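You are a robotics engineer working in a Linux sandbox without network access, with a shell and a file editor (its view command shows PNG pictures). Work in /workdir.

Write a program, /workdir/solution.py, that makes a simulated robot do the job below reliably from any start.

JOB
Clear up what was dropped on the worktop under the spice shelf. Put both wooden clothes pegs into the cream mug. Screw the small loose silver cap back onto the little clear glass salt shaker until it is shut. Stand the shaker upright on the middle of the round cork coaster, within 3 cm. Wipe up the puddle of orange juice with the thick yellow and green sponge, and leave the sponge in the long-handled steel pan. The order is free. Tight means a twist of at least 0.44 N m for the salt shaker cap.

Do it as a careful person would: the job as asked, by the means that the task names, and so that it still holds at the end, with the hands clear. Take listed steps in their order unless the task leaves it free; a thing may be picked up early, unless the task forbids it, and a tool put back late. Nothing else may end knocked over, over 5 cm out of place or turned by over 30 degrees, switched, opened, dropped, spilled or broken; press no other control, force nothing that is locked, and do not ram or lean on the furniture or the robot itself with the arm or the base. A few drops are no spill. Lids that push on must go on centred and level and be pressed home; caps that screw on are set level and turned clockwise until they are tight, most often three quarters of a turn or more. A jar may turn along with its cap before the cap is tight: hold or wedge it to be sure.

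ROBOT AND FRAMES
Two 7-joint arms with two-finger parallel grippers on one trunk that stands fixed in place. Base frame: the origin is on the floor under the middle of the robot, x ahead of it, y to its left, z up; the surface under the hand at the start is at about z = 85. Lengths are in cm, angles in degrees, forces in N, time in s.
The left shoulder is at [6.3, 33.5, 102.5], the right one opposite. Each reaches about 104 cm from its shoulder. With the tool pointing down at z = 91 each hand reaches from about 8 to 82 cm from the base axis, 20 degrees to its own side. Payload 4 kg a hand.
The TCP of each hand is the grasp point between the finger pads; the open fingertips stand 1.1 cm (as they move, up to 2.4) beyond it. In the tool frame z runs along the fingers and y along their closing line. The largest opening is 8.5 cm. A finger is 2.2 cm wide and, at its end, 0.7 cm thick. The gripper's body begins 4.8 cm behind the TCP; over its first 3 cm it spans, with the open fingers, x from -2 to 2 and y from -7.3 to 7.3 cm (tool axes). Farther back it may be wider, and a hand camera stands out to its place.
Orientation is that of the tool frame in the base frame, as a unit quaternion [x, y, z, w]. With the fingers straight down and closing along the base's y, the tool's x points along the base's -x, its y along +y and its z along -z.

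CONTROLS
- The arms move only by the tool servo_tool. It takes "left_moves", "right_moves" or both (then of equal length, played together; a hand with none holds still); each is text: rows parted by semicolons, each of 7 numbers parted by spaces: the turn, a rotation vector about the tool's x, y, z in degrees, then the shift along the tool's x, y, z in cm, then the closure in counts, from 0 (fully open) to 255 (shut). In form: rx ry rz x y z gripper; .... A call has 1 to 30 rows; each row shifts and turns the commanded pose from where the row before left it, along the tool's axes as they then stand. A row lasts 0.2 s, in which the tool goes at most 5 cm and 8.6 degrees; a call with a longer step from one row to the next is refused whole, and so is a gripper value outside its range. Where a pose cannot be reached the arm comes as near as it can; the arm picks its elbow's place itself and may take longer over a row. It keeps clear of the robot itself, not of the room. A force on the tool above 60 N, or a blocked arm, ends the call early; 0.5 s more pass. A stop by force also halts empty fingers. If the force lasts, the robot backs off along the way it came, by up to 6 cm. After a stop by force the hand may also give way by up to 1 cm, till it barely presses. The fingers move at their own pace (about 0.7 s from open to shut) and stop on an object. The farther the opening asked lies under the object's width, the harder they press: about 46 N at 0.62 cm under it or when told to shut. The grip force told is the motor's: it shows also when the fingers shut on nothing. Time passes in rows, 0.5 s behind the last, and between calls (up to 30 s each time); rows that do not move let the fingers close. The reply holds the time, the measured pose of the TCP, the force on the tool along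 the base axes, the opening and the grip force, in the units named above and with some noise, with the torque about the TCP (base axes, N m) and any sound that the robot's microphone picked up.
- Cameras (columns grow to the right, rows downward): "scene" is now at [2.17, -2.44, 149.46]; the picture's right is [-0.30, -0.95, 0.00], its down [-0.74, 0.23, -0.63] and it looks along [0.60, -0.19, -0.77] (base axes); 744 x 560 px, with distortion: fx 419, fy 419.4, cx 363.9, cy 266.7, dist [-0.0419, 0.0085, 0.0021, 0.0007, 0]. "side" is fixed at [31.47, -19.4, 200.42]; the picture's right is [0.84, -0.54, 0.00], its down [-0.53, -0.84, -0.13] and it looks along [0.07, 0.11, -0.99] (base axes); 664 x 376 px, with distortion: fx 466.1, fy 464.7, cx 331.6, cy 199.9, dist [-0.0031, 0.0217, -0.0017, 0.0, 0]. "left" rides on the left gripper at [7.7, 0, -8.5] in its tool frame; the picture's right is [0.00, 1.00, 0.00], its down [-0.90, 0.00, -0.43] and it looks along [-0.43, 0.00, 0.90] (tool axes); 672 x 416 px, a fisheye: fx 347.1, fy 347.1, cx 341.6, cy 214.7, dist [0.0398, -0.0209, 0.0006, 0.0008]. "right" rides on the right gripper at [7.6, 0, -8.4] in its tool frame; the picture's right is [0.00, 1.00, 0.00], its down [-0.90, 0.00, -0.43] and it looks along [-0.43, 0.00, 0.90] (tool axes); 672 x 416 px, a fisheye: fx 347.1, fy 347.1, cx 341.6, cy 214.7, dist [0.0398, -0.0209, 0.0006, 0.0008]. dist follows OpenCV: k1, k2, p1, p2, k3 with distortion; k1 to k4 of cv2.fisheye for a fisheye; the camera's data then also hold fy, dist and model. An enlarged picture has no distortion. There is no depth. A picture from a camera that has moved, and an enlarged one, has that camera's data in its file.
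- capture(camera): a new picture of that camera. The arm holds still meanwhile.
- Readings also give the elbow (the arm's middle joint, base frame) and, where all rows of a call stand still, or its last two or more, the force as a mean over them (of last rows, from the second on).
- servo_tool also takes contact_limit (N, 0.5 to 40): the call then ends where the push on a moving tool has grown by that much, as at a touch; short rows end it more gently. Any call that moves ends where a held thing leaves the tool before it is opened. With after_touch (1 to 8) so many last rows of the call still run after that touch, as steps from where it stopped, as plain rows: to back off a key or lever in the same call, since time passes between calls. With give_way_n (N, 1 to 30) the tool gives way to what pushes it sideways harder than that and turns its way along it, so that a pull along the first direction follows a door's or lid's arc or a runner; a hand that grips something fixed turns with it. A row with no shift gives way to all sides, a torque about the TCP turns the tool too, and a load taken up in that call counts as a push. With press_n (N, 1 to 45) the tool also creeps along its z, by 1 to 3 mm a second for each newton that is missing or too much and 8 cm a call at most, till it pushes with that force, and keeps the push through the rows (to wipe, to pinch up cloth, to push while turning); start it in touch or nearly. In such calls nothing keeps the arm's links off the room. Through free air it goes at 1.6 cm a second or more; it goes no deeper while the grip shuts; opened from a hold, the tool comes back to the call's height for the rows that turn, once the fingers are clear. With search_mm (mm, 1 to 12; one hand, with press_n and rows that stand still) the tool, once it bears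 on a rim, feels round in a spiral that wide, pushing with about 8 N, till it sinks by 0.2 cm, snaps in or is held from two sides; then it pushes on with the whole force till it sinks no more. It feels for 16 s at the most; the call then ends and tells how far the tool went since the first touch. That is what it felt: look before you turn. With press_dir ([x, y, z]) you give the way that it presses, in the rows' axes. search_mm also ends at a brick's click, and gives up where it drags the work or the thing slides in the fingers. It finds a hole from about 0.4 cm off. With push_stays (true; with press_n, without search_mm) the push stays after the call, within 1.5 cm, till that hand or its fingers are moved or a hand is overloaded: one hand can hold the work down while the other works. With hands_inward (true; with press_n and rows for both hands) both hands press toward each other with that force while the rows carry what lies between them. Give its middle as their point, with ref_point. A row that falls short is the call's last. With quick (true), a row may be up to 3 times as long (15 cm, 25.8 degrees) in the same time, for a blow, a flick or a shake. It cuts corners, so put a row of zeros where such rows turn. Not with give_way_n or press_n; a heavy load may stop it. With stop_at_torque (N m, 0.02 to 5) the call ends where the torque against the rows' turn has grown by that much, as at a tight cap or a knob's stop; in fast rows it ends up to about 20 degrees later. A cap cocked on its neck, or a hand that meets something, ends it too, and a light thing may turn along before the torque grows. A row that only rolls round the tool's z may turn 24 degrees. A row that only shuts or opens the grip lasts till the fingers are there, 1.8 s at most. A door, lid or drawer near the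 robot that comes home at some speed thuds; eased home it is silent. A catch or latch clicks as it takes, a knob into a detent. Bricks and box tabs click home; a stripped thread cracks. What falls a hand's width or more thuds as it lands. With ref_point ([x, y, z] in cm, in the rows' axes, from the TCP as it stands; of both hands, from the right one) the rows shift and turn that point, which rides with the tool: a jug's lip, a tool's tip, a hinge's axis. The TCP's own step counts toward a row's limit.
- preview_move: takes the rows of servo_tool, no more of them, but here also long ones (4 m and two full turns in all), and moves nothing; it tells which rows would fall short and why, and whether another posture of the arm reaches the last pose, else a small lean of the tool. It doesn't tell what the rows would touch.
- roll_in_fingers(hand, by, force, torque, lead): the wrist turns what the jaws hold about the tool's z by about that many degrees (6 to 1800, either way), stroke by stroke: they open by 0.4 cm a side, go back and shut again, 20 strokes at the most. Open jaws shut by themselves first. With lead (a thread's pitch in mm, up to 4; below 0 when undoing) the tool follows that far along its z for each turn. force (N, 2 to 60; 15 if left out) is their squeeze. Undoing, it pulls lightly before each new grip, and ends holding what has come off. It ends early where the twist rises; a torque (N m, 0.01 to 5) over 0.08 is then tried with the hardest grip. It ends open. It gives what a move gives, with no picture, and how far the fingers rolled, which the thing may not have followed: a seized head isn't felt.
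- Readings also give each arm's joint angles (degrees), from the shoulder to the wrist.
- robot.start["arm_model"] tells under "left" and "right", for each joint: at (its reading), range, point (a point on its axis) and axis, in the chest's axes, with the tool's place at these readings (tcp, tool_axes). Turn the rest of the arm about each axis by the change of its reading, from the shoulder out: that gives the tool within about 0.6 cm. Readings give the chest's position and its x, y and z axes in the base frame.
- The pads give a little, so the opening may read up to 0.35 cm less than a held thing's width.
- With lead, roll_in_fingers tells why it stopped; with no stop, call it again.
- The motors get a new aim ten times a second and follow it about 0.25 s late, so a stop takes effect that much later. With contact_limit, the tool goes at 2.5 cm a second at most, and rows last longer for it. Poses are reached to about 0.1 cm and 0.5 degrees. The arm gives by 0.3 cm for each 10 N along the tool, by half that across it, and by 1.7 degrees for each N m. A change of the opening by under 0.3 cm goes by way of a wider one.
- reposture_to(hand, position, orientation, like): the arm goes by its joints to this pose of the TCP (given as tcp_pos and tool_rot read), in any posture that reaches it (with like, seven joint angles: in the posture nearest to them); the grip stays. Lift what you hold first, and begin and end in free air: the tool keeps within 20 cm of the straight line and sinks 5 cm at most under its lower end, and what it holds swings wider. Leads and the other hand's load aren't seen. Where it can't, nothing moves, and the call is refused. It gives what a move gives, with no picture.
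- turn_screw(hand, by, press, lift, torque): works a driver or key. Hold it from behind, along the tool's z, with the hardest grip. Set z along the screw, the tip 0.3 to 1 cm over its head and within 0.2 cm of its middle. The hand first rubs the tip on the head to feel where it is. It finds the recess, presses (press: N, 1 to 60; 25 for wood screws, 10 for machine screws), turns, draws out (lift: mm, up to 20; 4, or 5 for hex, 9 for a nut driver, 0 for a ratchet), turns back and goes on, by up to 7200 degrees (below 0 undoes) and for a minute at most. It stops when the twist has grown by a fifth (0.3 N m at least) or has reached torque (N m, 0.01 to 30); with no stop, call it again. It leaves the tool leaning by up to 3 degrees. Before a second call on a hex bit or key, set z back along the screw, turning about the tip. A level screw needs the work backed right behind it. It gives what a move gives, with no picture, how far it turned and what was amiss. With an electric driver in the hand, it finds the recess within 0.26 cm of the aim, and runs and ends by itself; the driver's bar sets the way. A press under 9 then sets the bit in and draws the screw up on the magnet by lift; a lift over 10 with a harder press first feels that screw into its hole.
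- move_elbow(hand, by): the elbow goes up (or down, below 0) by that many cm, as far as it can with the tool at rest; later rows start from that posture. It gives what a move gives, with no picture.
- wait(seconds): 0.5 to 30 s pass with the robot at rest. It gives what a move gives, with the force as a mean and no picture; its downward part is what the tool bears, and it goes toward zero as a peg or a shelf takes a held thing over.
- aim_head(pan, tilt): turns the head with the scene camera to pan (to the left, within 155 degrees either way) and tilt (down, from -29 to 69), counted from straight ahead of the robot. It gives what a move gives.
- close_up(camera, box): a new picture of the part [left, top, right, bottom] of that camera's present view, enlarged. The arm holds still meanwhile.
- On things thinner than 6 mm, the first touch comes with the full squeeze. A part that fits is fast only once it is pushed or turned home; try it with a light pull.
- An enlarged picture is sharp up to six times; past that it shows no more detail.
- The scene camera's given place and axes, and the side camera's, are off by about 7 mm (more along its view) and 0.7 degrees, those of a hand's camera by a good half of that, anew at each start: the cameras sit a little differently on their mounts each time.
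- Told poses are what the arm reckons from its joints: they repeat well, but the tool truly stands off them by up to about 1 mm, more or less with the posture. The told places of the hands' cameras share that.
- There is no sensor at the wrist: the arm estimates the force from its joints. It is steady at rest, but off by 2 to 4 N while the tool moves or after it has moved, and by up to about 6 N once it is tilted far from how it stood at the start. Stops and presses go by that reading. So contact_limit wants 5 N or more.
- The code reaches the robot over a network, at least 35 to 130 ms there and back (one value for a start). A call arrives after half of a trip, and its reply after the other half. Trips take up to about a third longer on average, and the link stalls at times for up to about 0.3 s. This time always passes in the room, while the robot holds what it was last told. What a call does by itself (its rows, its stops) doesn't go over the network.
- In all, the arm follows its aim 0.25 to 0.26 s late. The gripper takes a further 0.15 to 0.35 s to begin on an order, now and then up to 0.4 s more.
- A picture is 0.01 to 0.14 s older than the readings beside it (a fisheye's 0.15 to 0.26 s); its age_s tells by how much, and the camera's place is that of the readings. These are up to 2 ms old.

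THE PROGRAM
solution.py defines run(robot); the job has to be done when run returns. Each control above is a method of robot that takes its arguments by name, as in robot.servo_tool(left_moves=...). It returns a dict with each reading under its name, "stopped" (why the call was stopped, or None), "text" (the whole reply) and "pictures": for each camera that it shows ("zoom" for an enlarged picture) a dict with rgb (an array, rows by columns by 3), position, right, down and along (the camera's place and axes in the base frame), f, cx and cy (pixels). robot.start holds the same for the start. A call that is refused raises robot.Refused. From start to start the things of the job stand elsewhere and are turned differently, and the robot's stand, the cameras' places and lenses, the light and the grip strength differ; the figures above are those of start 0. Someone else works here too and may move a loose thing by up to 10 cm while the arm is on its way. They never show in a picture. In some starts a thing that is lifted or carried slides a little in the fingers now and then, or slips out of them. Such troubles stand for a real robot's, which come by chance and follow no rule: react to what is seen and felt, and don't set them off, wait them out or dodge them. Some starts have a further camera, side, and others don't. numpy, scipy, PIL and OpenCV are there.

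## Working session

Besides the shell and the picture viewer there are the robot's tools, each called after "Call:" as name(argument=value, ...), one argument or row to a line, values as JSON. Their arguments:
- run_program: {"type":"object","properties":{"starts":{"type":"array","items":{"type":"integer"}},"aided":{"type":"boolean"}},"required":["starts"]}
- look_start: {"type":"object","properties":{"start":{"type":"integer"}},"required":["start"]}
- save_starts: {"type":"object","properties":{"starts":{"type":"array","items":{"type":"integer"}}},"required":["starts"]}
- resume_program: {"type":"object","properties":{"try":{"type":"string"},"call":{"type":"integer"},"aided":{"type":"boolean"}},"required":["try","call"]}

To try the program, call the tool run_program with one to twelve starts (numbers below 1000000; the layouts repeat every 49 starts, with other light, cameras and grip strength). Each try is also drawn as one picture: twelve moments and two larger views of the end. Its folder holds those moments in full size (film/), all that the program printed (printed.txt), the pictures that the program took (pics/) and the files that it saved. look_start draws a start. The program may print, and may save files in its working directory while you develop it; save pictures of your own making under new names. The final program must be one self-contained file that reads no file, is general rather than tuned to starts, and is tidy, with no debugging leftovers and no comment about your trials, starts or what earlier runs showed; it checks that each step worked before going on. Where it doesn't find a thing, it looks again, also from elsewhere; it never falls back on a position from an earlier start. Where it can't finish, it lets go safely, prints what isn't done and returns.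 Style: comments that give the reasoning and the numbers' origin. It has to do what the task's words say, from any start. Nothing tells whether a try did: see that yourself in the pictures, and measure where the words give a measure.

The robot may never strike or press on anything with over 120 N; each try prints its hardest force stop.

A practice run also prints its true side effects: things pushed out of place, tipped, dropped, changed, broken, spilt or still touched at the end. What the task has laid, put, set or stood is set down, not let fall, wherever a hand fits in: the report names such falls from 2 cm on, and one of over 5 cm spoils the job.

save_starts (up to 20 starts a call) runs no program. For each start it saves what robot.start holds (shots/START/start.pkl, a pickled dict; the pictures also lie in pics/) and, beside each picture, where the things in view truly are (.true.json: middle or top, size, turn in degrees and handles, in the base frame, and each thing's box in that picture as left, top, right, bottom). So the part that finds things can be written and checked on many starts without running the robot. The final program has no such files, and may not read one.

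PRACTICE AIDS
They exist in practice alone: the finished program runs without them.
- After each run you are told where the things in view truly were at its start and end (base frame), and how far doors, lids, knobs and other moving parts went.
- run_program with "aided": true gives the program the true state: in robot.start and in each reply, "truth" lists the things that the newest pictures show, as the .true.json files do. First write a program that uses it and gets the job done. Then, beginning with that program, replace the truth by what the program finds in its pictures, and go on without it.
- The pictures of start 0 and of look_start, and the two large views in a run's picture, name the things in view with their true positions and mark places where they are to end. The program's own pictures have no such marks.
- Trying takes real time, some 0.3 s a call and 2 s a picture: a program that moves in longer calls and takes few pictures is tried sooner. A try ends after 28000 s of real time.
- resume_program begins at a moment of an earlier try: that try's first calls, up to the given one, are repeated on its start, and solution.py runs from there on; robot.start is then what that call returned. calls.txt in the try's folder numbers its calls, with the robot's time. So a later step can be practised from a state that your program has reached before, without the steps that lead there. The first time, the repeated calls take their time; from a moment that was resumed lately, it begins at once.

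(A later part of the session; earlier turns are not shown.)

```bash
cd /workdir; cat src/50_motion.py
```

```text
# ---------------------------------------------------------------------------
# Planning and carrying out moves
# ---------------------------------------------------------------------------

class Trouble(Exception):
    """A step did not go as planned; the job looks again and retries it."""


NO_LOAD = np.zeros((0, 4))
PAD_SPHERES = 16  # the first spheres of hand_spheres() are the finger pads
FLAT = ("worktop", "pad", "coaster")


@dataclass
class Leg:
    """A straight move, with one end pose for each option that is weighed."""
    poses: np.ndarray
    opening: float
    load: np.ndarray = None  # spheres of what the hand holds, in the tool's frame
    touching: tuple = ()     # solids that the pads and the load may meet
    ignoring: tuple = ()     # solids that will be elsewhere by then
    margin: float = 0.25
    other: np.ndarray = None  # spheres of the other arm, if it will have moved by then


@dataclass
class Plan:
    hand: str
    option: int
    route: np.ndarray   # waypoints up to the first leg's end
    poses: np.ndarray   # each leg's end
    joints: np.ndarray  # the posture after the last leg
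    opening: float      # of the fingers on the route
    cost: float


class Motion:
    """Plays moves through in a model of the arm before the robot makes them,
    since servo_tool does not keep the arm off the room."""

    TRAVEL_MARGIN = 1.0  # least clearance on the way; the lagging arm cuts corners
    COMFORT = 2.5        # more clearance than the margin plus this is worth nothing
    LEAST_SLACK = 8      # nearer to a joint's limit the arm swings its elbow in its own way

    def __init__(self, robot):
        self.robot = robot
        self.reading = dict(robot.start)
        self.arms = {hand: Arm(robot.start["arm_model"][hand], robot.start["chest position"],
                               robot.start["chest axes"]) for hand in HANDS}
        self.counts = {hand: counts_for(self.opening(hand)) for hand in HANDS}
        self.load = {hand: NO_LOAD for hand in HANDS}
        self.solids = lambda: []
        self.random = np.random.default_rng(0)

    # -- readings ----------------------------------------------------------

    def call(self, control, **arguments):
        try:
            reply = getattr(self.robot, control)(**arguments)
        except self.robot.Refused as refusal:
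            raise Trouble(f"{control} was refused: {refusal}") from None
        self.reading.update(reply)
        return reply

    def joints(self, hand):
        return np.array(self.reading[hand + "_joint angles"], float)

    def opening(self, hand):
        return self.reading[hand + "_opening"]

    def tool(self, hand):
        return (np.array(self.reading[hand + "_tcp_pos"], float),
                Rotation.from_quat(self.reading[hand + "_tool_rot"]).as_matrix())

    def pose(self, hand):
        return self.unwound(hand, pose_of(*self.tool(hand)), self.joints(hand)[6])

    def unwound(self, hand, poses, last_joint=0.0):
        """The last joint reads about the yaw less the arm's own heading, which
        tells how many whole turns belong in the yaw."""
        arm, poses = self.arms[hand], np.array(poses, float)
        wrist = poses[..., :3] - 31 * axes_of(poses)[..., 2] - arm.shoulder
        expected = np.degrees(np.arctan2(wrist[..., 1], wrist[..., 0])) + arm.axes[0, 2] * last_joint
        poses[..., 5] = expected + wrap(poses[..., 5] - expected)
        return poses

    def body(self, hand, joints=None, opening=None):
        """The spheres (x, y, z, radius) of an arm with its load, by default as it stands."""
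        spheres = np.vstack([hand_spheres(opening or self.opening(hand)), self.load[hand]])
        centres, radii = self.arms[hand].spheres((self.joints(hand) if joints is None else joints)[None], spheres)
        return np.c_[centres[0], radii]

    # -- planning ----------------------------------------------------------

    def gaps(self, hand, centres, radii, leg):
        """The least gap to each solid and to the other arm, for each set of
        spheres: pads, rest of the hand, load, links."""
        centres, radii = centres.astype(np.float32), radii.astype(np.float32)
        first_load, first_link = len(hand_spheres(0)), len(self.shape(leg))
        radii[first_link:] += Arm.ELBOW_DOUBT[:len(radii) - first_link]
        meant_to_touch = np.zeros(len(radii), bool)
        meant_to_touch[:PAD_SPHERES] = meant_to_touch[first_load:first_link] = True
        solids, lowest = self.solids(), (centres[..., 2] - radii).min(0)
        gaps = np.full((len(solids) + 1, len(centres)), 9.0, np.float32)
        for gap, solid in zip(gaps, solids):
            near = lowest < solid.top + 4
            if solid.name in leg.touching:
                near &= ~meant_to_touch
            if near.any() and solid.name not in leg.ignoring:
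                # The height of the worktop and of its mats is known far better than any other face.
                gap[:] = (solid.distance(centres[:, near]) - radii[near]).min(1) * (3 if solid.name in FLAT else 1)
        other = (self.body(other_hand(hand)) if leg.other is None else leg.other).astype(np.float32)
        other, big = other[other[:, 3] > 0.8], radii > 0.8
        if len(other):
            squares = ((centres[:, big] ** 2).sum(-1)[..., None] + (other[:, :3] ** 2).sum(1)
                       - 2 * centres[:, big] @ other[:, :3].T)
            # The thick links are modelled more roughly than the fingers, and get more room.
            gaps[-1] = ((np.sqrt(np.maximum(squares, 0)) - 1.1 * other[:, 3]).min(2) - 1.1 * radii[big]).min(1) - 0.2
        return gaps

    def clearance(self, hand, centres, radii, leg):
        return self.gaps(hand, centres, radii, leg).min(0)

    @staticmethod
    def shape(leg):
        return np.vstack([hand_spheres(leg.opening), NO_LOAD if leg.load is None else leg.load])

    def crowding(self, spare):
        """The cost of a clearance beyond the margin; none at all rules a move out."""
        return np.where(spare < 0, np.inf, 4 * np.maximum(0, 1 - spare / self.COMFORT) ** 2)

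    def hand_costs(self, hand, legs):
        """A quick first weighing of the options, by the hand alone and its reach."""
        cost = 0
        for leg in legs:
            spheres, axes = self.shape(leg), axes_of(leg.poses)
            centres = leg.poses[:, None, :3] + spheres[:, :3] @ axes.transpose(0, 2, 1)
            spare = self.clearance(hand, centres, spheres[:, 3], leg) - leg.margin
            # Upper arm and forearm together span 73.5 cm, folded up 24.
            span = np.linalg.norm(leg.poses[:, :3] - 31 * axes[..., 2] - self.arms[hand].shoulder, axis=1)
            cost = np.maximum(cost, self.crowding(spare) + np.where((span > 72.5) | (span < 26), np.inf, 0))
        return cost

    def play(self, hand, joints, start, leg, fine):
        """Follows a leg from the start poses: the postures at its end, the least
        gap to each solid, and the least room that the joints had."""
        arm, spheres = self.arms[hand], self.shape(leg)
        count = int(np.ceil(steps_between(start, leg.poses, 1.0 if fine else 3.0, 7.0).max()))
        poses = start + np.linspace(0, 1, max(count, 1) + 1)[1:, None, None] * (leg.poses - start)
        trail = [joints]
        for pose, tool in zip(poses, axes_of(poses)):
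            trail.append(arm.follow(trail[-1], tool, pose[:, :3]))
        trail = np.array(trail)
        gaps = self.gaps(hand, *arm.spheres(trail[1:].reshape(-1, 7), spheres), leg)
        # A start close to a limit is no fault as long as the move leads away from it.
        slack = arm.slack(trail[1:]) + np.maximum(0, self.LEAST_SLACK + 1 - arm.slack(joints))
        # Near a singular posture the joints whirl, and the model no longer holds.
        whirl = np.abs(np.diff(trail, axis=0)).max(2) > 25
        lost = np.linalg.norm(arm.forward(trail[-1])[3] - leg.poses[:, :3], axis=1) > 0.3
        return trail[-1], gaps.reshape(len(gaps), len(poses), -1).min(1), np.where(whirl | lost, -1, slack).min(0)

    def routes(self, hand, start, goal, scatter):
        """Pairs of waypoints between two poses: up, across and down at several
        heights, with and without drawing back from under the shelf; or random."""
        def lifted(pose, height, back):
            inward = self.arms[hand].shoulder[:2] - pose[:2]
            inward *= back * np.clip(np.linalg.norm(inward) - 35, 0, 16) / np.linalg.norm(inward)
            return shifted(pose, *inward, max(0, height - pose[2]))

        if not scatter:
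            return [(lifted(start, height, first), lifted(goal, height, second))
                    for height in (0, 100, 108) for first in (0, 1) for second in (0, 1)]
        pairs = []
        for _ in range(24):
            ends = [lifted(pose, self.random.uniform(92, 114), self.random.uniform(0, 1)) for pose in (start, goal)]
            for end in ends:
                end += self.random.normal(0, 1, 6) * [4, 6, 0, 15, 15, 20] * self.random.integers(2)
            pairs.append(tuple(ends))
        return pairs

    def plan(self, hand, legs, costs=0.0, after=None):
        """The best of the options, or None.  The first leg is reached by a route
        from where the arm stands, or from the end of an earlier plan."""
        start, joints = (self.pose(hand), self.joints(hand)) if after is None else (after.poses[-1], after.joints)
        turns = self.unwound(hand, legs[0].poses) - legs[0].poses
        legs = [replace(leg, poses=leg.poses + turns) for leg in legs]
        legs[0] = replace(legs[0], margin=max(legs[0].margin, self.TRAVEL_MARGIN))
        costs = costs + np.zeros(len(turns))
        first_guess = costs + self.hand_costs(hand, legs) + steps_between(start, legs[0].poses, 60, 150)
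        order = [i for i in np.argsort(first_guess) if np.isfinite(first_guess[i])]
        batches = [(order[i:i + 10], False) for i in range(0, min(len(order), 40), 10)]
        batches += [(order[i:20:4], True) for i in range(min(len(order), 4))]
        for options, scatter in batches:
            tries = [(i, pair) for i in options for pair in self.routes(hand, start, legs[0].poses[i], scatter)]
            plan = self.best_of(hand, start, joints, legs, costs, tries)
            if plan:
                return plan
        return None

    def best_of(self, hand, start, joints, legs, costs, tries):
        options, vias = np.array([i for i, _ in tries]), np.array([pair for _, pair in tries])
        stages = [replace(legs[0], poses=vias[:, 0]), replace(legs[0], poses=vias[:, 1])]
        stages += [replace(leg, poses=leg.poses[options]) for leg in legs]
        # The arm may begin closer to a solid than the margin; it must then not come closer still.
        at_start = self.gaps(hand, *self.arms[hand].spheres(joints[None], self.shape(legs[0])), legs[0])
        alive, cost = np.arange(len(tries)), costs[options]
        poses, joints = np.tile(start, (len(tries), 1)), np.tile(joints, (len(tries), 1))
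        for k, stage in enumerate(stages):
            stage = replace(stage, poses=stage.poses[alive])
            joints, gaps, slack = self.play(hand, joints, poses, stage, fine=k > 2)
            spare = (gaps - (np.minimum(stage.margin, at_start - 0.1) if k < 2 else stage.margin)).min(0)
            cost = (cost + 0.5 * self.crowding(spare) + steps_between(poses, stage.poses, 60, 150)
                    + np.where(slack < self.LEAST_SLACK, np.inf, np.maximum(0, 1 - slack / 30) ** 2))
            keep = np.isfinite(cost)
            if not keep.any():
                return None
            alive, cost, joints, poses = alive[keep], cost[keep], joints[keep], stage.poses[keep]
        best = np.argmin(cost)
        ends = np.array([stage.poses[alive[best]] for stage in stages])
        return Plan(hand, options[alive[best]], ends[:3], ends[2:], joints[best], legs[0].opening, cost[best])

    # -- moving ------------------------------------------------------------

    def follow(self, hand, waypoints, speed=3.5, **limits):
        """Goes straight from waypoint to waypoint, at so many cm a row, with a row
        of rest at each.  Returns why the robot stopped early, if it did."""
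        poses = [self.pose(hand)]
        for goal in np.atleast_2d(waypoints):
            start, count = poses[-1], int(np.ceil(steps_between(poses[-1], goal, speed, 7.0)))
            while count:
                line = np.linspace(start, goal, count + 1)
                axes = axes_of(line)
                if np.linalg.norm(rotation_vector(axes[:-1].transpose(0, 2, 1) @ axes[1:]), axis=1).max() < 7.5:
                    poses += list(line[1:]) + [goal]
                    break
                count += 1
        return self.trace(hand, poses[1:], **limits)

    def trace(self, hand, poses, **limits):
        """One row for each pose.  A press is always straight down."""
        for first in range(0, len(poses), 30):
            part = np.array(poses[first:first + 30])
            position, axes = self.tool(hand)
            if "press_n" in limits:
                limits["press_dir"] = (-UP @ axes).tolist()
            rows = []
            for next_position, next_axes in zip(part[:, :3], axes_of(part)):
                rows.append(np.r_[rotation_vector(axes.T @ next_axes), (next_position - position) @ axes])
                position, axes = next_position, next_axes
            stopped = self.servo(hand, rows, **limits)
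            if stopped:
                return stopped
            miss = 0 if "press_n" in limits else steps_between(self.pose(hand), part[-1], 0.8, 2.5)
            # An arm that began under load springs back by up to a centimetre, which one more row makes up.
            if miss > 2.5 or (miss > 1 and (len(poses) == 1 or self.trace(hand, part[-1:], **limits))):
                return "the arm fell short"
        return None

    def servo(self, hand, rows, **limits):
        text = "; ".join(" ".join(f"{value:.4f}" for value in row) + f" {self.counts[hand]}" for row in rows)
        return self.call("servo_tool", **{hand + "_moves": text}, **limits)["stopped"]

    def go(self, hand, waypoints, speed=3.5, **limits):
        stopped = self.follow(hand, waypoints, speed, **limits)
        if stopped:
            raise Trouble(f"the {hand} hand was stopped: {stopped}")

    def set_fingers(self, hand, opening):
        self.counts[hand] = counts_for(opening)
        self.servo(hand, [np.zeros(6)])
        return self.opening(hand)

    def travel(self, hand, poses, costs=0.0):
        """Goes to the best of some poses in free air.  False if none can be reached."""
        plan = self.plan(hand, [Leg(np.atleast_2d(poses), self.opening(hand), self.load[hand])], costs)
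        if plan:
            self.go(hand, plan.route)
        return plan is not None

    def straighten(self, hand):
        """Rows let the upper arm twist bit by bit, until the elbow hangs out
        sideways.  High in free air the joints can be set right on the spot:
        elbow up, and the wrist in the middle of its range."""
        arm, pose, joints = self.arms[hand], self.pose(hand), self.joints(hand)
        if abs(joints[2]) < 25 or pose[2] < 105 or len(self.load[hand]):
            return
        pose[5] = bearing(pose[:2] - arm.shoulder[:2])
        like, leg = arm.elbow_up(pose), Leg(pose[None], self.opening(hand))
        way = np.linspace(joints, like, 30)
        if self.clearance(hand, *arm.spheres(way, self.shape(leg)), leg).min() > self.TRAVEL_MARGIN:
            self.call("reposture_to", hand=hand, position=pose[:3].tolist(), like=like.tolist(),
                      orientation=Rotation.from_matrix(axes_of(pose)).as_quat().tolist())


def other_hand(hand):
    return HANDS[1 - HANDS.index(hand)]
```

```bash
cd /workdir; cat src/60_things.py src/65_glass.py
```

```text
# ---------------------------------------------------------------------------
# The things and how they are recognised
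#
# Sizes and colours were measured in calibrated pictures of the things.
# ---------------------------------------------------------------------------

def shape(name, height, half=(0.0, 0.0), radius=0.0, wall=0.0):
    return Solid(name, np.zeros(2), TABLE + height, half, radius, wall=wall, bottom=TABLE)


# In the order in which they are looked for: the plainest first.
SHAPES = {solid.name: solid for solid in (
    shape("carton", 20.6, (3.05, 4.5)), shape("bottle", 27.3, (2.6, 2.6), 1.4),
    shape("pad", 0.9, (7.5, 5.0)), shape("coaster", 0.6, radius=5.0),
    shape("sponge", 3.2, (4.1, 2.6), 0.4), shape("mug", 9.5, radius=3.95, wall=0.45),
    shape("pan", 7.2, radius=7.3, wall=0.7), shape("cap", 1.3, radius=1.8),
    shape("peg", 1.0, (3.6, 0.68)), shape("shaker", 7.8, radius=2.1))}
# Rims: (height over the worktop, radius, width) of the band of edges they show.
RIMS = {"mug": (9.45, 3.7, 0.18), "pan": (7.0, 7.05, 0.2), "cap": (1.3, 1.58, 0.07)}
# Tall things are found by bands of their print, (height, colour), any of which may be hidden.
TALL = {"carton": ((0.7, "green"), (9.0, "white"), (19.4, "green")), "bottle": ((6.0, "yellow"),)}
# Handles: (distance from the axis, height) of two points on their top, and half their width.
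HANDLES = {"mug": ((4.7, 7.6), (6.4, 7.4), 0.55), "pan": ((12.0, 8.1), (20.5, 9.3), 1.1)}


def kind_of(name):
    return name.split()[0]


def with_handle(solid):
    """The solids that make up a thing; a handle points along the thing's yaw."""
    if solid.name not in HANDLES:
        return [solid]
    inner, outer, radius, top = (4.7, 7.0, 0.8, 8.4) if solid.name == "mug" else (8.0, 20.5, 1.4, 9.9)
    return [solid, Solid("handle", solid.xy + heading(solid.yaw) * (inner + outer) / 2, TABLE + top,
                         ((outer - inner) / 2, 0), radius, solid.yaw)]


def colour(kind, tone):
    """How well a tone fits a material, from 0 to 1.  All of the marble's colours,
    from slate to beige, lie on the line red = yellow / 2; wood and metal lie
    on the red side of it, by a tint of 0.09 and 0.05."""
    red, yellow, light = np.moveaxis(tone, -1, 0)
    tint = red - yellow / 2
    if kind in ("sponge", "green"):
        return ramp(red, -0.15, -0.3)
    if kind == "white":
        return ramp(light, 0.2, 0.7) * ramp(red, -0.15, -0.07)
    if kind == "yellow":
        return ramp(yellow, 0.5, 0.8) * ramp(red, 0.3, 0.22) * ramp(red, -0.1, 0.0)
    if kind == "pad":
        return ramp(tint, 0.1, 0.2) * ramp(yellow, 0.35, 0.25)
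    if kind == "coaster":
        return ramp(red, 0.14, 0.22) * ramp(red, 0.44, 0.37) * ramp(yellow, 0.1, 0.2)
    if kind == "juice":
        return ramp(red, 0.3, 0.38) * ramp(yellow, 0.3, 0.4)
    if kind == "peg":
        return ramp(tint, 0.015, 0.085) * ramp(yellow, 0.0, 0.12)
    if kind == "mug":
        return ramp(yellow, 0.0, 0.08) * ramp(red, 0.24, 0.18) * ramp(red, -0.05, 0.02)
    if kind == "mug handle":
        return ramp(light, 0.0, 1.2) * ramp(tint, -0.06, -0.02)
    if kind == "pan handle":
        return ramp(light, -0.1, -0.4) * ramp(tint, 0.02, 0.06)
    return ramp(tint, 0.01, 0.04) * ramp(yellow, 0.09, 0.02)  # bare metal


def outline_score(solid, field, step, yaw, band, from_front=False):
    """How much more of a colour lies within a solid's outline than in a band round
    it.  A tall thing hides what is behind it, so only the band in front counts."""
    points = kernel_points(np.hypot(*solid.half) + solid.radius + band + step, step)
    outside = replace(solid, yaw=yaw).beside(points)
    inside = ramp(outside, step / 2, -step / 2)
    around = (1 - inside) * ramp(outside, band + step / 2, band - step / 2)
    if from_front:
        inside, around = inside * (points[..., 0] < -1), around * (points[..., 0] < -1)
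    return average(field, inside) - average(field, around)


def ring_score(edges, step, radius, width):
    """How well the edges run along a circle: about 0.7 for a true rim."""
    points = kernel_points(radius + 2 * width + step, step)
    angle = np.arctan2(points[..., 1], points[..., 0])
    ring = np.exp(-0.5 * ((np.linalg.norm(points, axis=-1) - radius) / max(width, step / 2)) ** 2)
    return 2 / np.pi * (average(edges[..., 0], ring * np.cos(2 * angle))
                        + average(edges[..., 1], ring * np.sin(2 * angle)))


def foot_score(mug, view):
    """How well a view shows the near half of the mug's foot, pale above the darker
    worktop, within 1.3 cm of its place: 0.7 or more, against 0.6 for anything else."""
    grid = Grid.around(mug.xy, 6, 0.15)
    light, seen = view.sample(grid.at_height(TABLE + 0.4), view.tone[..., 2])
    slope = np.dstack(np.gradient(blur(light, 1), grid.step))
    slope /= np.where(seen, np.hypot(np.linalg.norm(slope, axis=-1), 0.5), np.nan)[..., None]
    points = kernel_points(4.3, grid.step)
    radius = np.linalg.norm(points, axis=-1) + 1e-6
    arc = np.exp(-0.5 * ((radius - 3.8) / 0.15) ** 2) * (points @ (view.position[:2] - mug.xy) > 0)
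    score = -2 / np.pi * sum(average(slope[..., k], arc * points[..., k] / radius) for k in (0, 1))
    return np.nan_to_num(score)[np.linalg.norm(grid.xy - mug.xy, axis=-1) < 1.3].max()


def disc_mean(field, step, radius):
    return average(field, np.linalg.norm(kernel_points(radius + step, step), axis=-1) <= radius)


def search(name, views, grid, known=(), yaws=None, allowed=True, height=0.0):
    """The best place for a thing among the allowed cells of a grid, as (score, solid).
    Scores run up to about 1, and are -1 where nothing is seen.  Known things are
    no candidates.  The thing may be raised by a height."""
    kind = kind_of(name)
    solid, best = replace(SHAPES[kind], name=name), (-1.0, None)
    taken = np.zeros(grid.xy.shape[:2], bool)
    for other in known:
        taken |= other.beside(grid.xy) < 0.3
    if kind in RIMS:
        level, radius, width = RIMS[kind]
        tone = consensus(views, grid, TABLE + level + height)
        score = ring_score(edge_field(views, grid, TABLE + level + height), grid.step, radius, width)
        inside = np.maximum(colour(kind, tone), colour("sponge", tone) * (kind == "pan"))
        score *= 0.6 + 0.8 * np.nan_to_num(disc_mean(inside, grid.step, radius), nan=0.5)
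        if kind == "cap":  # it mirrors the ceiling, which makes it brighter than all but the palest veins
            score *= 0.6 + 0.4 * ramp(outline_score(replace(solid, radius=radius), tone[..., 2], grid.step, 0, 0.6), 0, 0.6)
        scores = [(0.0, score * ~taken)]
    elif kind in TALL:
        fields = [colour(band, consensus(views, grid, TABLE + level)) for level, band in TALL[kind]]
        scores = [(0.0, np.nan_to_num([outline_score(solid, field, grid.step, 0, 1.2, True) for field in fields]).mean(0))]
    else:
        field = colour(kind, consensus(views, grid, solid.top - 0.2 + height))
        field[taken] = 0
        if not solid.half[0]:
            yaws = [0]
        scores = ((yaw, outline_score(solid, field, grid.step, yaw, 0.6 if kind == "peg" else 1.2))
                  for yaw in (range(0, 180, 10) if yaws is None else yaws))
    for yaw, score in scores:
        cell, value = peak(np.where(allowed & np.isfinite(score), score, -1.0))
        if value > best[0]:
            best = value, replace(solid, yaw=float(yaw)).at(grid.place(cell), TABLE + height)
    return best


def search_near(solid, views, reach, known=()):
    """Searches within a reach of where a thing is taken to be: finely and at about
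    the same yaw if the reach is short, else coarsely first."""
    size, fine = np.hypot(*solid.half) + solid.radius, reach < 2
    grid = Grid.around(solid.xy, size + reach + 1.3, (0.06 if size < 4 else 0.1) if fine else 0.15)
    allowed = np.linalg.norm(grid.xy - solid.xy, axis=-1) <= reach
    yaws = solid.yaw + np.arange(-12, 13, 2) if fine else None
    score, found = search(solid.name, views, grid, known, yaws, allowed, solid.bottom - TABLE)
    if found and not fine:
        return search_near(found, views, 0.8, known)
    if found and kind_of(found.name) == "peg":
        found.yaw = nose_bearing(found, views)
    return score, found


def nose_bearing(peg, views):
    """A peg's middle line is wood towards its nose, but a dark gap between its tails."""
    ends = peg.xy + np.outer([1, -1], np.linspace(1.8, 3.4, 9))[..., None] * heading(peg.yaw)
    lead = 0.0
    for view in views:
        tone, seen = view.sample(np.dstack([ends, np.full((2, 9), peg.top)]), view.tone)
        lead += seen.all() * (tone[0, :, 2] - tone[1, :, 2]).mean()
    return peg.yaw if lead >= 0 else wrap(peg.yaw + 180)


def handle_bearing(solid, views):
    """(score, bearing) of the strip that stands out most in the handle's colour."""
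    near, far, half = HANDLES[solid.name]
    angles, (reach, height) = np.arange(0, 360, 3), np.linspace(near, far, 8).T
    across = half * np.array([-2.4, -1.7, -0.5, 0, 0.5, 1.7, 2.4])
    points = np.empty((len(angles), len(across), len(reach), 3))
    points[..., :2] = solid.xy + (heading(angles).T[:, None, None] * reach[:, None]
                                  + heading(angles + 90).T[:, None, None] * across[:, None, None])
    points[..., 2] = TABLE + height
    votes = []
    for view in views:
        tone, seen = view.sample(points.reshape(len(angles), -1, 3), view.tone)
        strips = np.where(seen, colour(solid.name + " handle", tone), np.nan).reshape(points.shape[:3]).mean(2)
        votes.append(strips[:, 2:5].mean(1) - np.maximum(strips[:, :2].mean(1), strips[:, 5:].mean(1)))
    score = np.nansum(votes, 0) / np.maximum(np.isfinite(votes).sum(0), 1)
    return score.max(), float(angles[np.argmax(score)])


def in_sight(view, solid, others):
    """The share of a thing's outline that neither the robot nor other things hide."""
    ring = heading(np.arange(0, 360, 30)).T
    outline = (ring * solid.radius + np.clip(2 * ring, -1, 1) * solid.half) @ [heading(solid.yaw), heading(solid.yaw + 90)]
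    level = TABLE + np.mean([band[0] for band in TALL[solid.name]]) if solid.name in TALL else solid.top
    points = np.c_[solid.xy + outline, np.full(len(ring), level)]
    seen = view.sample(points[None])[1][0]
    sight = view.position - points
    rays = points + np.arange(0.5, 40, 1.0)[:, None, None] * sight / np.linalg.norm(sight, axis=1, keepdims=True)
    for other in others:
        seen &= (replace(other, wall=0.0).distance(rays) > 0).all(0)
    return seen.mean()


def wet_cells(views, grid, known):
    """Where juice lies.  Single cells of its colour are grain."""
    wet = colour("juice", consensus(views, grid, TABLE)) > 0.5
    for solid in known:
        wet &= solid.beside(grid.xy) > 0.5
    return ndimage.binary_opening(wet, np.ones((2, 2)))


# ---------------------------------------------------------------------------
# Seeing the glass shaker
#
# Clear glass is all but invisible in plain pictures.  Enlarged to 25 pixels a
# centimetre or more, though, the marble's veins are soft while the glass still
# has hair-thin edges, and those are matched with the outline it should have.
# ---------------------------------------------------------------------------

# The shaker's outer radius at heights over its foot, fitted to those edges.
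SHAKER_PROFILE = np.array([(0.25, 2.08), (0.9, 2.06), (1.6, 2.0), (2.5, 1.94), (3.5, 1.9), (4.5, 1.86),
                           (5.2, 1.8), (5.8, 1.68), (6.4, 1.53), (7.0, 1.49), (7.8, 1.47)])


def fine_edges(view):
    """Like edge_field, but in the picture itself, for its finest detail only, and
    measured against the grain and the veins round about."""
    light = np.sqrt(view.rgb.mean(2) + 5)
    down, right = np.gradient(blur(light, 0.6) - blur(light, 1.5))
    energy = blur(right * right + down * down, 1.3)
    grain = np.exp(blur(np.log(energy + 1e-9), 15))
    edges = blur(np.dstack([right * right - down * down, 2 * right * down]), 1.3) / (energy + 2.5 * grain)[..., None]
    return np.where(view.free[..., None] > 0, edges, np.nan).astype(np.float32)


def outline_votes(view, edges, centres, axis, radius, taper=0.0, angle=None, side=1):
    """How well the picture's edges follow a body of revolution at one of its rings:
    where the line of sight grazes it on one side, or at an angle from its near point."""
    sight = view.position - centres
    along = sight @ axis
    inward = sight - along[..., None] * axis
    distance = np.linalg.norm(inward, axis=-1, keepdims=True) + 1e-6
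    inward /= distance
    across = np.cross(axis, inward)
    if angle is None:
        cos = np.clip((radius - taper * along[..., None]) / distance, -0.95, 0.95)
        sin = side * np.sqrt(1 - cos ** 2)
    else:
        cos, sin = heading(angle)
    normal = cos * inward + sin * across
    tangent = axis - taper * normal if angle is None else cos * across - sin * inward
    pixels = view.project(centres + radius * normal)
    run = (view.project(centres + radius * normal + 0.1 * tangent) - pixels) @ [1, 1j]
    run = (run / (np.abs(run) + 1e-9)) ** 2
    column, row = np.clip(np.rint(pixels), 0, np.array(edges.shape[1::-1]) - 1).astype(int).T
    found = edges[row, column]  # the picture's border is NaN
    return -found[..., 0] * run.real - found[..., 1] * run.imag


def shaker_parts(view, edges, feet, axis, stride):
    """Mean votes (4, n) for the shaker's two sides, foot and lip; NaN for a hidden part."""
    heights = np.arange(1.0, 7.1, 0.33)
    radii = np.interp(heights, *SHAKER_PROFILE.T)
    tapers = np.minimum(-np.gradient(radii, heights), 0.15)
    parts = [[dict(height=h, radius=r, taper=t, side=side) for h, r, t in zip(heights, radii, tapers)]
             for side in (1, -1)]
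    parts.append([dict(height=0.25, radius=2.08, angle=angle) for angle in range(-75, 76, 15)])
    parts.append([dict(height=7.8, radius=1.47, angle=angle) for angle in range(110, 251, 14)])
    means = []
    for probes in parts:
        votes = np.array([outline_votes(view, edges, feet + probe.pop("height") * axis, axis, **probe)
                          for probe in probes[stride // 2::stride]])
        seen = np.isfinite(votes).sum(0)
        means.append(np.where(seen > 0.4 * len(votes), np.nansum(votes, 0) / np.maximum(seen, 1), np.nan))
    return np.array(means)


def shaker_score(view, edges, feet, axis=UP, stride=1):
    """A geometric mean, so that a few strong edges of some other thing don't pass
    for the whole outline.  A hidden part counts as a poor one."""
    parts = np.nan_to_num(shaker_parts(view, edges, feet, axis, stride), nan=0.05)
    return np.exp(np.average(np.log(np.maximum(parts, -0.05) + 0.1), 0, (3, 3, 2, 2))) - 0.1


def shaker_near(solid, views, reach, known=()):
    """Like search_near, for the open shaker in enlarged pictures."""
    edges = [fine_edges(view) for view in views]
    best, xy = -1.0, solid.xy
    for span, step in ((reach, 0.1), (0.12, 0.03)):
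        feet = Grid.around(xy, span, step).at_height(solid.bottom).reshape(-1, 3)
        for other in known:
            feet = feet[other.beside(feet) > 1.5]
        if not len(feet):
            return -1.0, None
        # A third of the outline is enough to weed out most places.
        for stride in (3, 1):
            score = np.mean([shaker_score(*pair, feet, UP, stride) for pair in zip(views, edges)], 0)
            feet, best = feet[np.argsort(-score)[:300]], score.max()
        xy = feet[0, :2]
    return best, solid.at(xy, solid.bottom)
```

```bash
cd /workdir; cat src/70_eyes.py
```

```text
# ---------------------------------------------------------------------------
# Keeping track of the things
# ---------------------------------------------------------------------------

# The least score that counts as seen: about half way between the thing's own and
# the best that marble, shadows and the other things reach.
LEAST_SCORE = {"carton": 0.48, "bottle": 0.6, "pad": 0.4, "coaster": 0.4, "sponge": 0.4, "mug": 0.62,
               "pan": 0.3, "cap": 0.45, "peg": 0.26, "shaker": 0.2}
STILL_THERE = 0.6   # the share of that score which is enough where a thing is known to have been
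MOVED = 11.0        # someone may move a thing by 10 cm
PAN_FLOOR = TABLE + 0.6
SHUT_HEIGHT = 8.2   # of the shaker with its cap screwed home


class Eyes:
    """Takes the pictures, and knows where the room, the things and the juice are."""

    def __init__(self, motion):
        self.motion = motion
        self.mounts, self.marble, self.scene = {}, None, None
        self.things = {}               # what stands free, by name
        self.trust = Counter()         # the weight of each thing's place; a survey gives 1
        self.juice = np.zeros((0, 2))  # the wet places
        self.puddle = None             # where the juice was first seen
        self.capped = False            # whether the cap sits on the shaker
        self.wary = True               # whether unknown things may stand anywhere
        self.surveys = 0
        self.first_views = [self.view_of(camera, motion.robot.start["pictures"][camera])
                            for camera in ("scene",) + HANDS]
        self.room = Room.measure(self.first_views)
        motion.solids = self.solids

    def solids(self):
        solids = self.room.solids() + [part for solid in self.things.values() for part in with_handle(solid)]
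        if self.wary:  # nothing is taller than the mug, but for the groceries along the wall
            solids.append(block("anything", (self.room.front, self.room.back), (-200, 200), (0, TABLE + 10.5)))
        if self.wary or not self.has_found(*TALL):
            solids.append(block("groceries", (self.room.back - 13, self.room.back), (-200, 200), (0, TABLE + 28)))
        return solids

    def has_found(self, *names):
        return all(name in self.things for name in names)

    def thing(self, name):
        if name not in self.things:
            raise Trouble(f"the {name} has not been found")
        return self.things[name]

    def wet_patch(self):
        """A list with the rectangle round the juice, if there is any."""
        if not len(self.juice):
            return []
        return [block("juice", *(np.percentile(self.juice, (0, 100), axis=0).T), (0, TABLE))]

    def free_places(self, solid):
        """Places on the open worktop with 3 cm of room round a thing, near and roomy ones first."""
        room = self.room
        places = Grid((room.front + 10, room.back - 32), (room.side + 25, room.side + 72), 5).xy.reshape(-1, 2)
        others = [part for other in self.things.values() if other.name != solid.name for part in with_handle(other)]
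        spare = np.min([other.beside(places) for other in others + self.wet_patch() + room.solids()[:2]], 0)
        spare -= np.hypot(*solid.half) + solid.radius
        order = np.argsort(np.linalg.norm(places - solid.xy, axis=1) - 2 * np.minimum(spare, 7))
        return list(places[order][spare[order] > 3])

    # -- pictures ----------------------------------------------------------

    def view_of(self, camera, picture):
        view = View(camera, picture, np.vstack([self.motion.body(hand) for hand in HANDS]) + [0, 0, 0, 0.4])
        if self.mounts:
            view.mount(self.mounts[camera])
            view.balance(self.room.grid(0.5), self.marble)
        return view

    def look(self, camera):
        return self.view_of(camera, self.motion.call("capture", camera=camera)["pictures"][camera])

    def zoom(self, view, point, half_width):
        """An enlarged picture round a point, from a camera that still stands as in the view."""
        size = np.array(view.rgb.shape[1::-1])
        half = size * min(half_width * view.sharpness(point) / size[0], 0.5)
        centre = np.clip(view.project(point), half, size - half)
        reply = self.motion.call("close_up", camera=view.camera, box=np.r_[centre - half, centre + half].astype(int).tolist())
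        return self.view_of(view.camera, reply["pictures"]["zoom"])

    def park(self, hand):
        """Takes a hand up and aside, out of the other's way and the head's view."""
        rest = make_pose([43, 43], 112, 10) if hand == "left" else make_pose([41, max(-36, self.room.side + 18)], 113, 0)
        self.motion.straighten(hand)
        if not self.motion.travel(hand, [rest, shifted(rest, x=-8), shifted(rest, x=-8, z=6, yaw=30)], np.arange(3) * 3):
            return False
        self.motion.straighten(hand)
        return True

    def lookouts(self):
        """Takes each hand over its half of the worktop and yields its views.  Under
        the shelf it has to lean.  Each survey looks from a little elsewhere."""
        aside = (0, 5, -4)[self.surveys % 3]
        for hand, lanes in (("right", (20, 44)), ("left", (78, 56))):
            for lane, order in zip(lanes, (1, -1)):
                for depth, lean in ((17, 0), (23, 20), (30, 40))[::order]:
                    poses = [make_pose([self.room.front + depth - back, self.room.side + lane + aside],
                                       108 + back / 2, 0, lean) for back in (0, 3, 6, 9, 12)]
                    if self.motion.travel(hand, poses, np.arange(5) * 3):
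                        yield self.look(hand)
            self.park(hand)

    def look_at(self, xy):
        """A view of a place from above, by the nearer free hand that gets there."""
        for hand in HANDS if xy[1] > 0 else HANDS[::-1]:
            options = [(make_pose(xy - (3 + lean / 3) * heading(yaw), 103, yaw, lean), abs(yaw) / 60)
                       for yaw in range(-90, 91, 30) for lean in (20, 40)]
            if self.motion.travel(hand, *map(np.array, zip(*options))):
                return self.look(hand)
        return None

    # -- looking everything over -------------------------------------------

    def survey(self):
        """Finds all things anew, with both hands empty."""
        for hand in HANDS:
            self.park(hand)
        self.wary = True
        if not self.mounts:
            sight = np.r_[self.room.front + 24, self.room.side + 45, TABLE] - self.first_views[0].position
            self.motion.call("aim_head", pan=bearing(sight), tilt=bearing([np.hypot(*sight[:2]), -sight[2]]))
        self.scene = self.look("scene")
        views = [self.zoom(self.scene, [self.room.front + depth, self.room.side + lane, TABLE + 2], 26)
                 for depth in (10, 27, 46) for lane in (22, 62)]
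        views += list(self.lookouts())
        if not self.mounts:
            self.learn_cameras(views)
        before, self.things = self.things, {}
        for name in list(SHAPES)[:-2] + ["peg 1", "peg 2"]:
            self.find(name, views, before)
            if name == "pan":
                self.find_juice(views)
        if self.capped:
            self.find_shut_shaker(views, before)
        else:
            hint = before.get("shaker") or self.things.get("cap")
            self.find_open_shaker(hint.xy if hint else np.zeros(2))
        self.trust = Counter(list(self.things))
        self.wary, self.surveys = False, self.surveys + 1

    def learn_cameras(self, views):
        """The start's hand pictures are turned the other way round, which helps to
        tell a camera's shift from its turn."""
        self.mounts = calibrate(views + [self.scene] + self.first_views[1:], self.room)
        self.room = Room.measure(views)
        grid = self.room.grid(0.5)
        for view in views:
            view.balance(grid)
        self.marble = consensus(views, grid, TABLE)
        for view in views:
            view.balance(grid, self.marble)

    def lookalikes(self, name):
        """What could be mistaken for a thing.  Carton and bottle also colour
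        the part of the map that lies behind them."""
        if kind_of(name) not in ("sponge", "cap", "peg", "shaker", "juice"):
            return []
        known = [replace(solid, xy=solid.xy + [10, 0], half=np.add(solid.half, [10, 1])) if solid.name in TALL else solid
                 for solid in self.things.values() if solid.name != name and (name != "sponge" or solid.name in TALL)]
        known += [block("drawers", (-100, self.room.front - 1), (-200, 200), (0, 200)), self.room.solids()[0]]
        if name == "shaker":
            return [solid for solid in known if solid.top > TABLE + 1.1]
        if kind_of(name) == "peg":  # the other peg's side and shadow reach beyond its outline
            known = [replace(solid, radius=0.7) if kind_of(solid.name) == "peg" else solid for solid in known]
            known += self.wet_patch()
        return known

    def convincing(self, merit, solid, before):
        """A fainter find will do at a place where such a thing was, unless another find accounts for that."""
        def close(one, other):
            return kind_of(one.name) == kind_of(other.name) and np.linalg.norm(one.xy - other.xy) < 1.5

        again = solid and any(close(old, solid) and not any(close(old, new) for new in self.things.values())
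                              for old in before.values())
        return merit >= (STILL_THERE if again else 1)

    def find(self, name, views, before):
        known = self.lookalikes(name)
        score, solid = search(name, views, self.room.grid(0.2), known)
        if solid:
            score, solid = search_near(solid, views, 0.8, known)
        if not self.convincing(score / LEAST_SCORE[kind_of(name)], solid, before) or (name == "cap" and self.capped):
            return
        if name in HANDLES:
            solid.yaw = handle_bearing(solid, views)[1]
        self.things[name] = solid
        if name == "pan" and self.sponge_in_pan():
            self.things["sponge"] = self.things["sponge"].at(self.things["sponge"].xy, PAN_FLOOR)

    def sponge_in_pan(self):
        sponge, pan = self.things.get("sponge"), self.things.get("pan")
        return bool(sponge and pan and np.linalg.norm(sponge.xy - pan.xy) < 4)

    def find_juice(self, views):
        """At first the largest wet patch; after that all that is wet round it."""
        grid = self.room.grid(0.2) if self.puddle is None else Grid.around(self.puddle, 11, 0.15)
        wet = wet_cells(views, grid, self.lookalikes("juice"))
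        if self.puddle is None:
            labels, _ = ndimage.label(wet)
            sizes = np.bincount(labels.ravel(), wet.ravel()) * grid.step ** 2
            if sizes.max() > 4:
                self.puddle = grid.xy[labels == np.argmax(sizes)].mean(0)
                self.find_juice(views)
        else:
            self.juice = grid.xy[wet]

    def find_shut_shaker(self, views, before):
        """With its cap on, the shaker is found by the cap, on the worktop or the coaster."""
        found = [self.seek(before["shaker"], views, 0.8)] if "shaker" in before else []
        for foot in (TABLE, SHAPES["coaster"].top):
            raised = foot + SHUT_HEIGHT - SHAPES["cap"].top
            _, cap = search("cap", views, self.room.grid(0.2), self.lookalikes("shaker"), height=raised)
            if cap:
                found.append(self.seek(replace(SHAPES["shaker"], top=TABLE + SHUT_HEIGHT).at(cap.xy, foot), views, 0.8))
        found = [pair for pair in found if self.convincing(*pair, before)]
        if found:
            self.things["shaker"] = max(found, key=lambda pair: pair[0])[1]

    def scan_for_shaker(self, view, hint, reach=200.0):
        """Candidates (score, solid) from enlarged parts of a view, the best first.
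        The parts nearest to a hint are taken first, and a clear find ends the scan."""
        spots = hint + np.array(list(itertools.product(12.0 * np.arange(-6, 7), 17.0 * np.arange(-6, 7))))
        spots = spots[(np.abs(spots - hint).max(1) < reach + 7)
                      & (block("", (self.room.front, self.room.back), (self.room.side, self.room.side + 90), (0, 1)).beside(spots) < 4)]
        found = []
        for xy in sorted(spots, key=lambda xy: np.linalg.norm(xy - hint)):
            point = np.r_[xy, TABLE + 4]
            # Enlarged six times, it takes 4 pixels a centimetre to show the glass.
            if view.sharpness(point) > (4 if view.camera == "scene" else 9) and view.sample(point[None, None])[1].all():
                found.append(shaker_near(SHAPES["shaker"].at(xy, TABLE), [self.zoom(view, point, 12)], 10.5,
                                         self.lookalikes("shaker")))
                if found[-1][0] > 0.3:
                    break
        return sorted((pair for pair in found if pair[0] > 0.12), key=lambda pair: -pair[0])

    def find_open_shaker(self, hint):
        """The head looks first, then the hands.  A hand confirms a candidate from nearby."""
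        for view in itertools.chain([self.scene], self.lookouts()):
            for _, candidate in self.scan_for_shaker(view, hint)[:3]:
                closer = self.look_at(candidate.xy)
                merit, shaker = self.seek(candidate, [closer], 2.5) if closer else (0, None)
                for hand in HANDS:
                    self.park(hand)
                # A grainy camera shows the glass faintly, but two views don't agree on a place by chance.
                if merit >= 1 or (merit >= STILL_THERE and np.linalg.norm(shaker.xy - candidate.xy) < 0.5):
                    self.things["shaker"] = shaker
                    return

    # -- looking again -----------------------------------------------------

    def seek(self, solid, views, reach):
        """Looks for a thing near its place: (merit, solid); a merit of 1 or more is a find."""
        kind, known = kind_of(solid.name), self.lookalikes(solid.name)
        if kind == "shaker" and self.capped:
            score, cap = search_near(SHAPES["cap"].at(solid.xy, solid.top - 1.3), views, reach, known)
            return score / LEAST_SCORE["cap"], cap and solid.at(cap.xy, solid.bottom)
        if kind == "shaker" and reach > 3:
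            score, found = (self.scan_for_shaker(views[0], solid.xy, reach) or [(0, None)])[0]
            return self.seek(found, views, 2.5) if score > LEAST_SCORE[kind] else (0, None)
        if kind == "shaker":
            point = np.r_[solid.xy, solid.bottom + 4]
            zooms = [self.zoom(view, point, 12 if view.camera == "scene" else 8) for view in views]
            score, found = shaker_near(solid, zooms, reach, known)
        else:
            score, found = search_near(solid, views, reach, known)
        if found and kind in HANDLES:
            clear, angle = handle_bearing(found, views) if reach > 3 else (0, 0)
            found.yaw = angle if clear > 0.2 else solid.yaw
        return score / LEAST_SCORE[kind], found

    def worth(self, view, solid):
        """What a view tells of a thing's place, from 0 to 1: little if it is far or
        grazing, and nothing if half of the thing is hidden."""
        if solid.name in TALL and view.camera != "scene":
            return 0.0
        top = np.r_[solid.xy, solid.top]
        shown = in_sight(view, solid, [other for other in self.things.values() if other.name != solid.name])
        steep = (view.position - top)[2] / np.linalg.norm(view.position - top)
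        return float(ramp(shown, 0.5, 1.0) ** 2 * ramp(steep, 0.3, 0.8) * ramp(view.sharpness(top), 2, 20))

    def track(self, name, views, needed=False):
        """Whether a thing is still there or nearby; None if its place is hidden.  Each
        look at a thing that is needed next improves its place, by what the view is worth."""
        solid, best, clear = self.things[name], 0.0, False
        for worth, view in sorted(((self.worth(view, solid), view) for view in views), key=lambda pair: -pair[0]):
            merit, found = self.seek(solid, [view], 1.5)
            if merit >= 1 and np.linalg.norm(found.xy - solid.xy) < 1.3:  # short of the search's border
                weight = worth * needed
                self.trust[name] += weight
                if weight > 0.5 * self.trust[name]:
                    solid.yaw = found.yaw
                solid.xy = solid.xy + (found.xy - solid.xy) * weight / max(self.trust[name], 1e-6)
                return True
            best, clear = max(best, merit), clear or (worth > 0 and found is not None)
        # With a hand over its rim, the mug's foot would pass for a rim nearer to the camera.
        if name == "mug" and max(foot_score(solid, view) for view in views) > 0.68:
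            return True
        for view in views if clear or needed else ():
            merit, found = self.seek(solid, [view], MOVED)
            if merit > max(1.15, best + 0.4) and self.worth(view, found) > 0:
                distance = np.linalg.norm(found.xy - solid.xy)
                if distance > (2.0 if self.trust[name] > 0.5 else 0.0):
                    print(f"The {name} is {distance:.0f} cm from where it was.")
                    self.things[name], self.trust[name] = found, self.worth(view, found)
                return True
        return best >= STILL_THERE if clear else None

    def check(self, hand=None, target=None):
        """Looks whether a hand's target and the tall things round it, or all tall things, still
        stand where they did; low ones are in nobody's way.  True if the target has been moved."""
        self.scene = self.look("scene")
        views = [self.look(hand), self.scene] if hand else [self.scene]
        before = target and self.things[target].xy
        for name, solid in sorted(self.things.items(), key=lambda item: item[0] != target):
            if name != target and (solid.top < TABLE + 2 or (hand and solid.beside(self.motion.pose(hand)) > 25)):
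                continue
            if self.track(name, views, name == target) is False and name == target:
                raise Trouble(f"the {name} is not where it was")
        return bool(target) and np.linalg.norm(self.things[target].xy - before) > 1.5

    def has_left(self, name, hand):
        """Whether a thing is seen at a new place.  The hand may hide it at the old one."""
        before = self.things[name].xy
        self.track(name, [self.look(hand), self.look("scene")], True)
        return np.linalg.norm(self.things[name].xy - before) > 1.5
```

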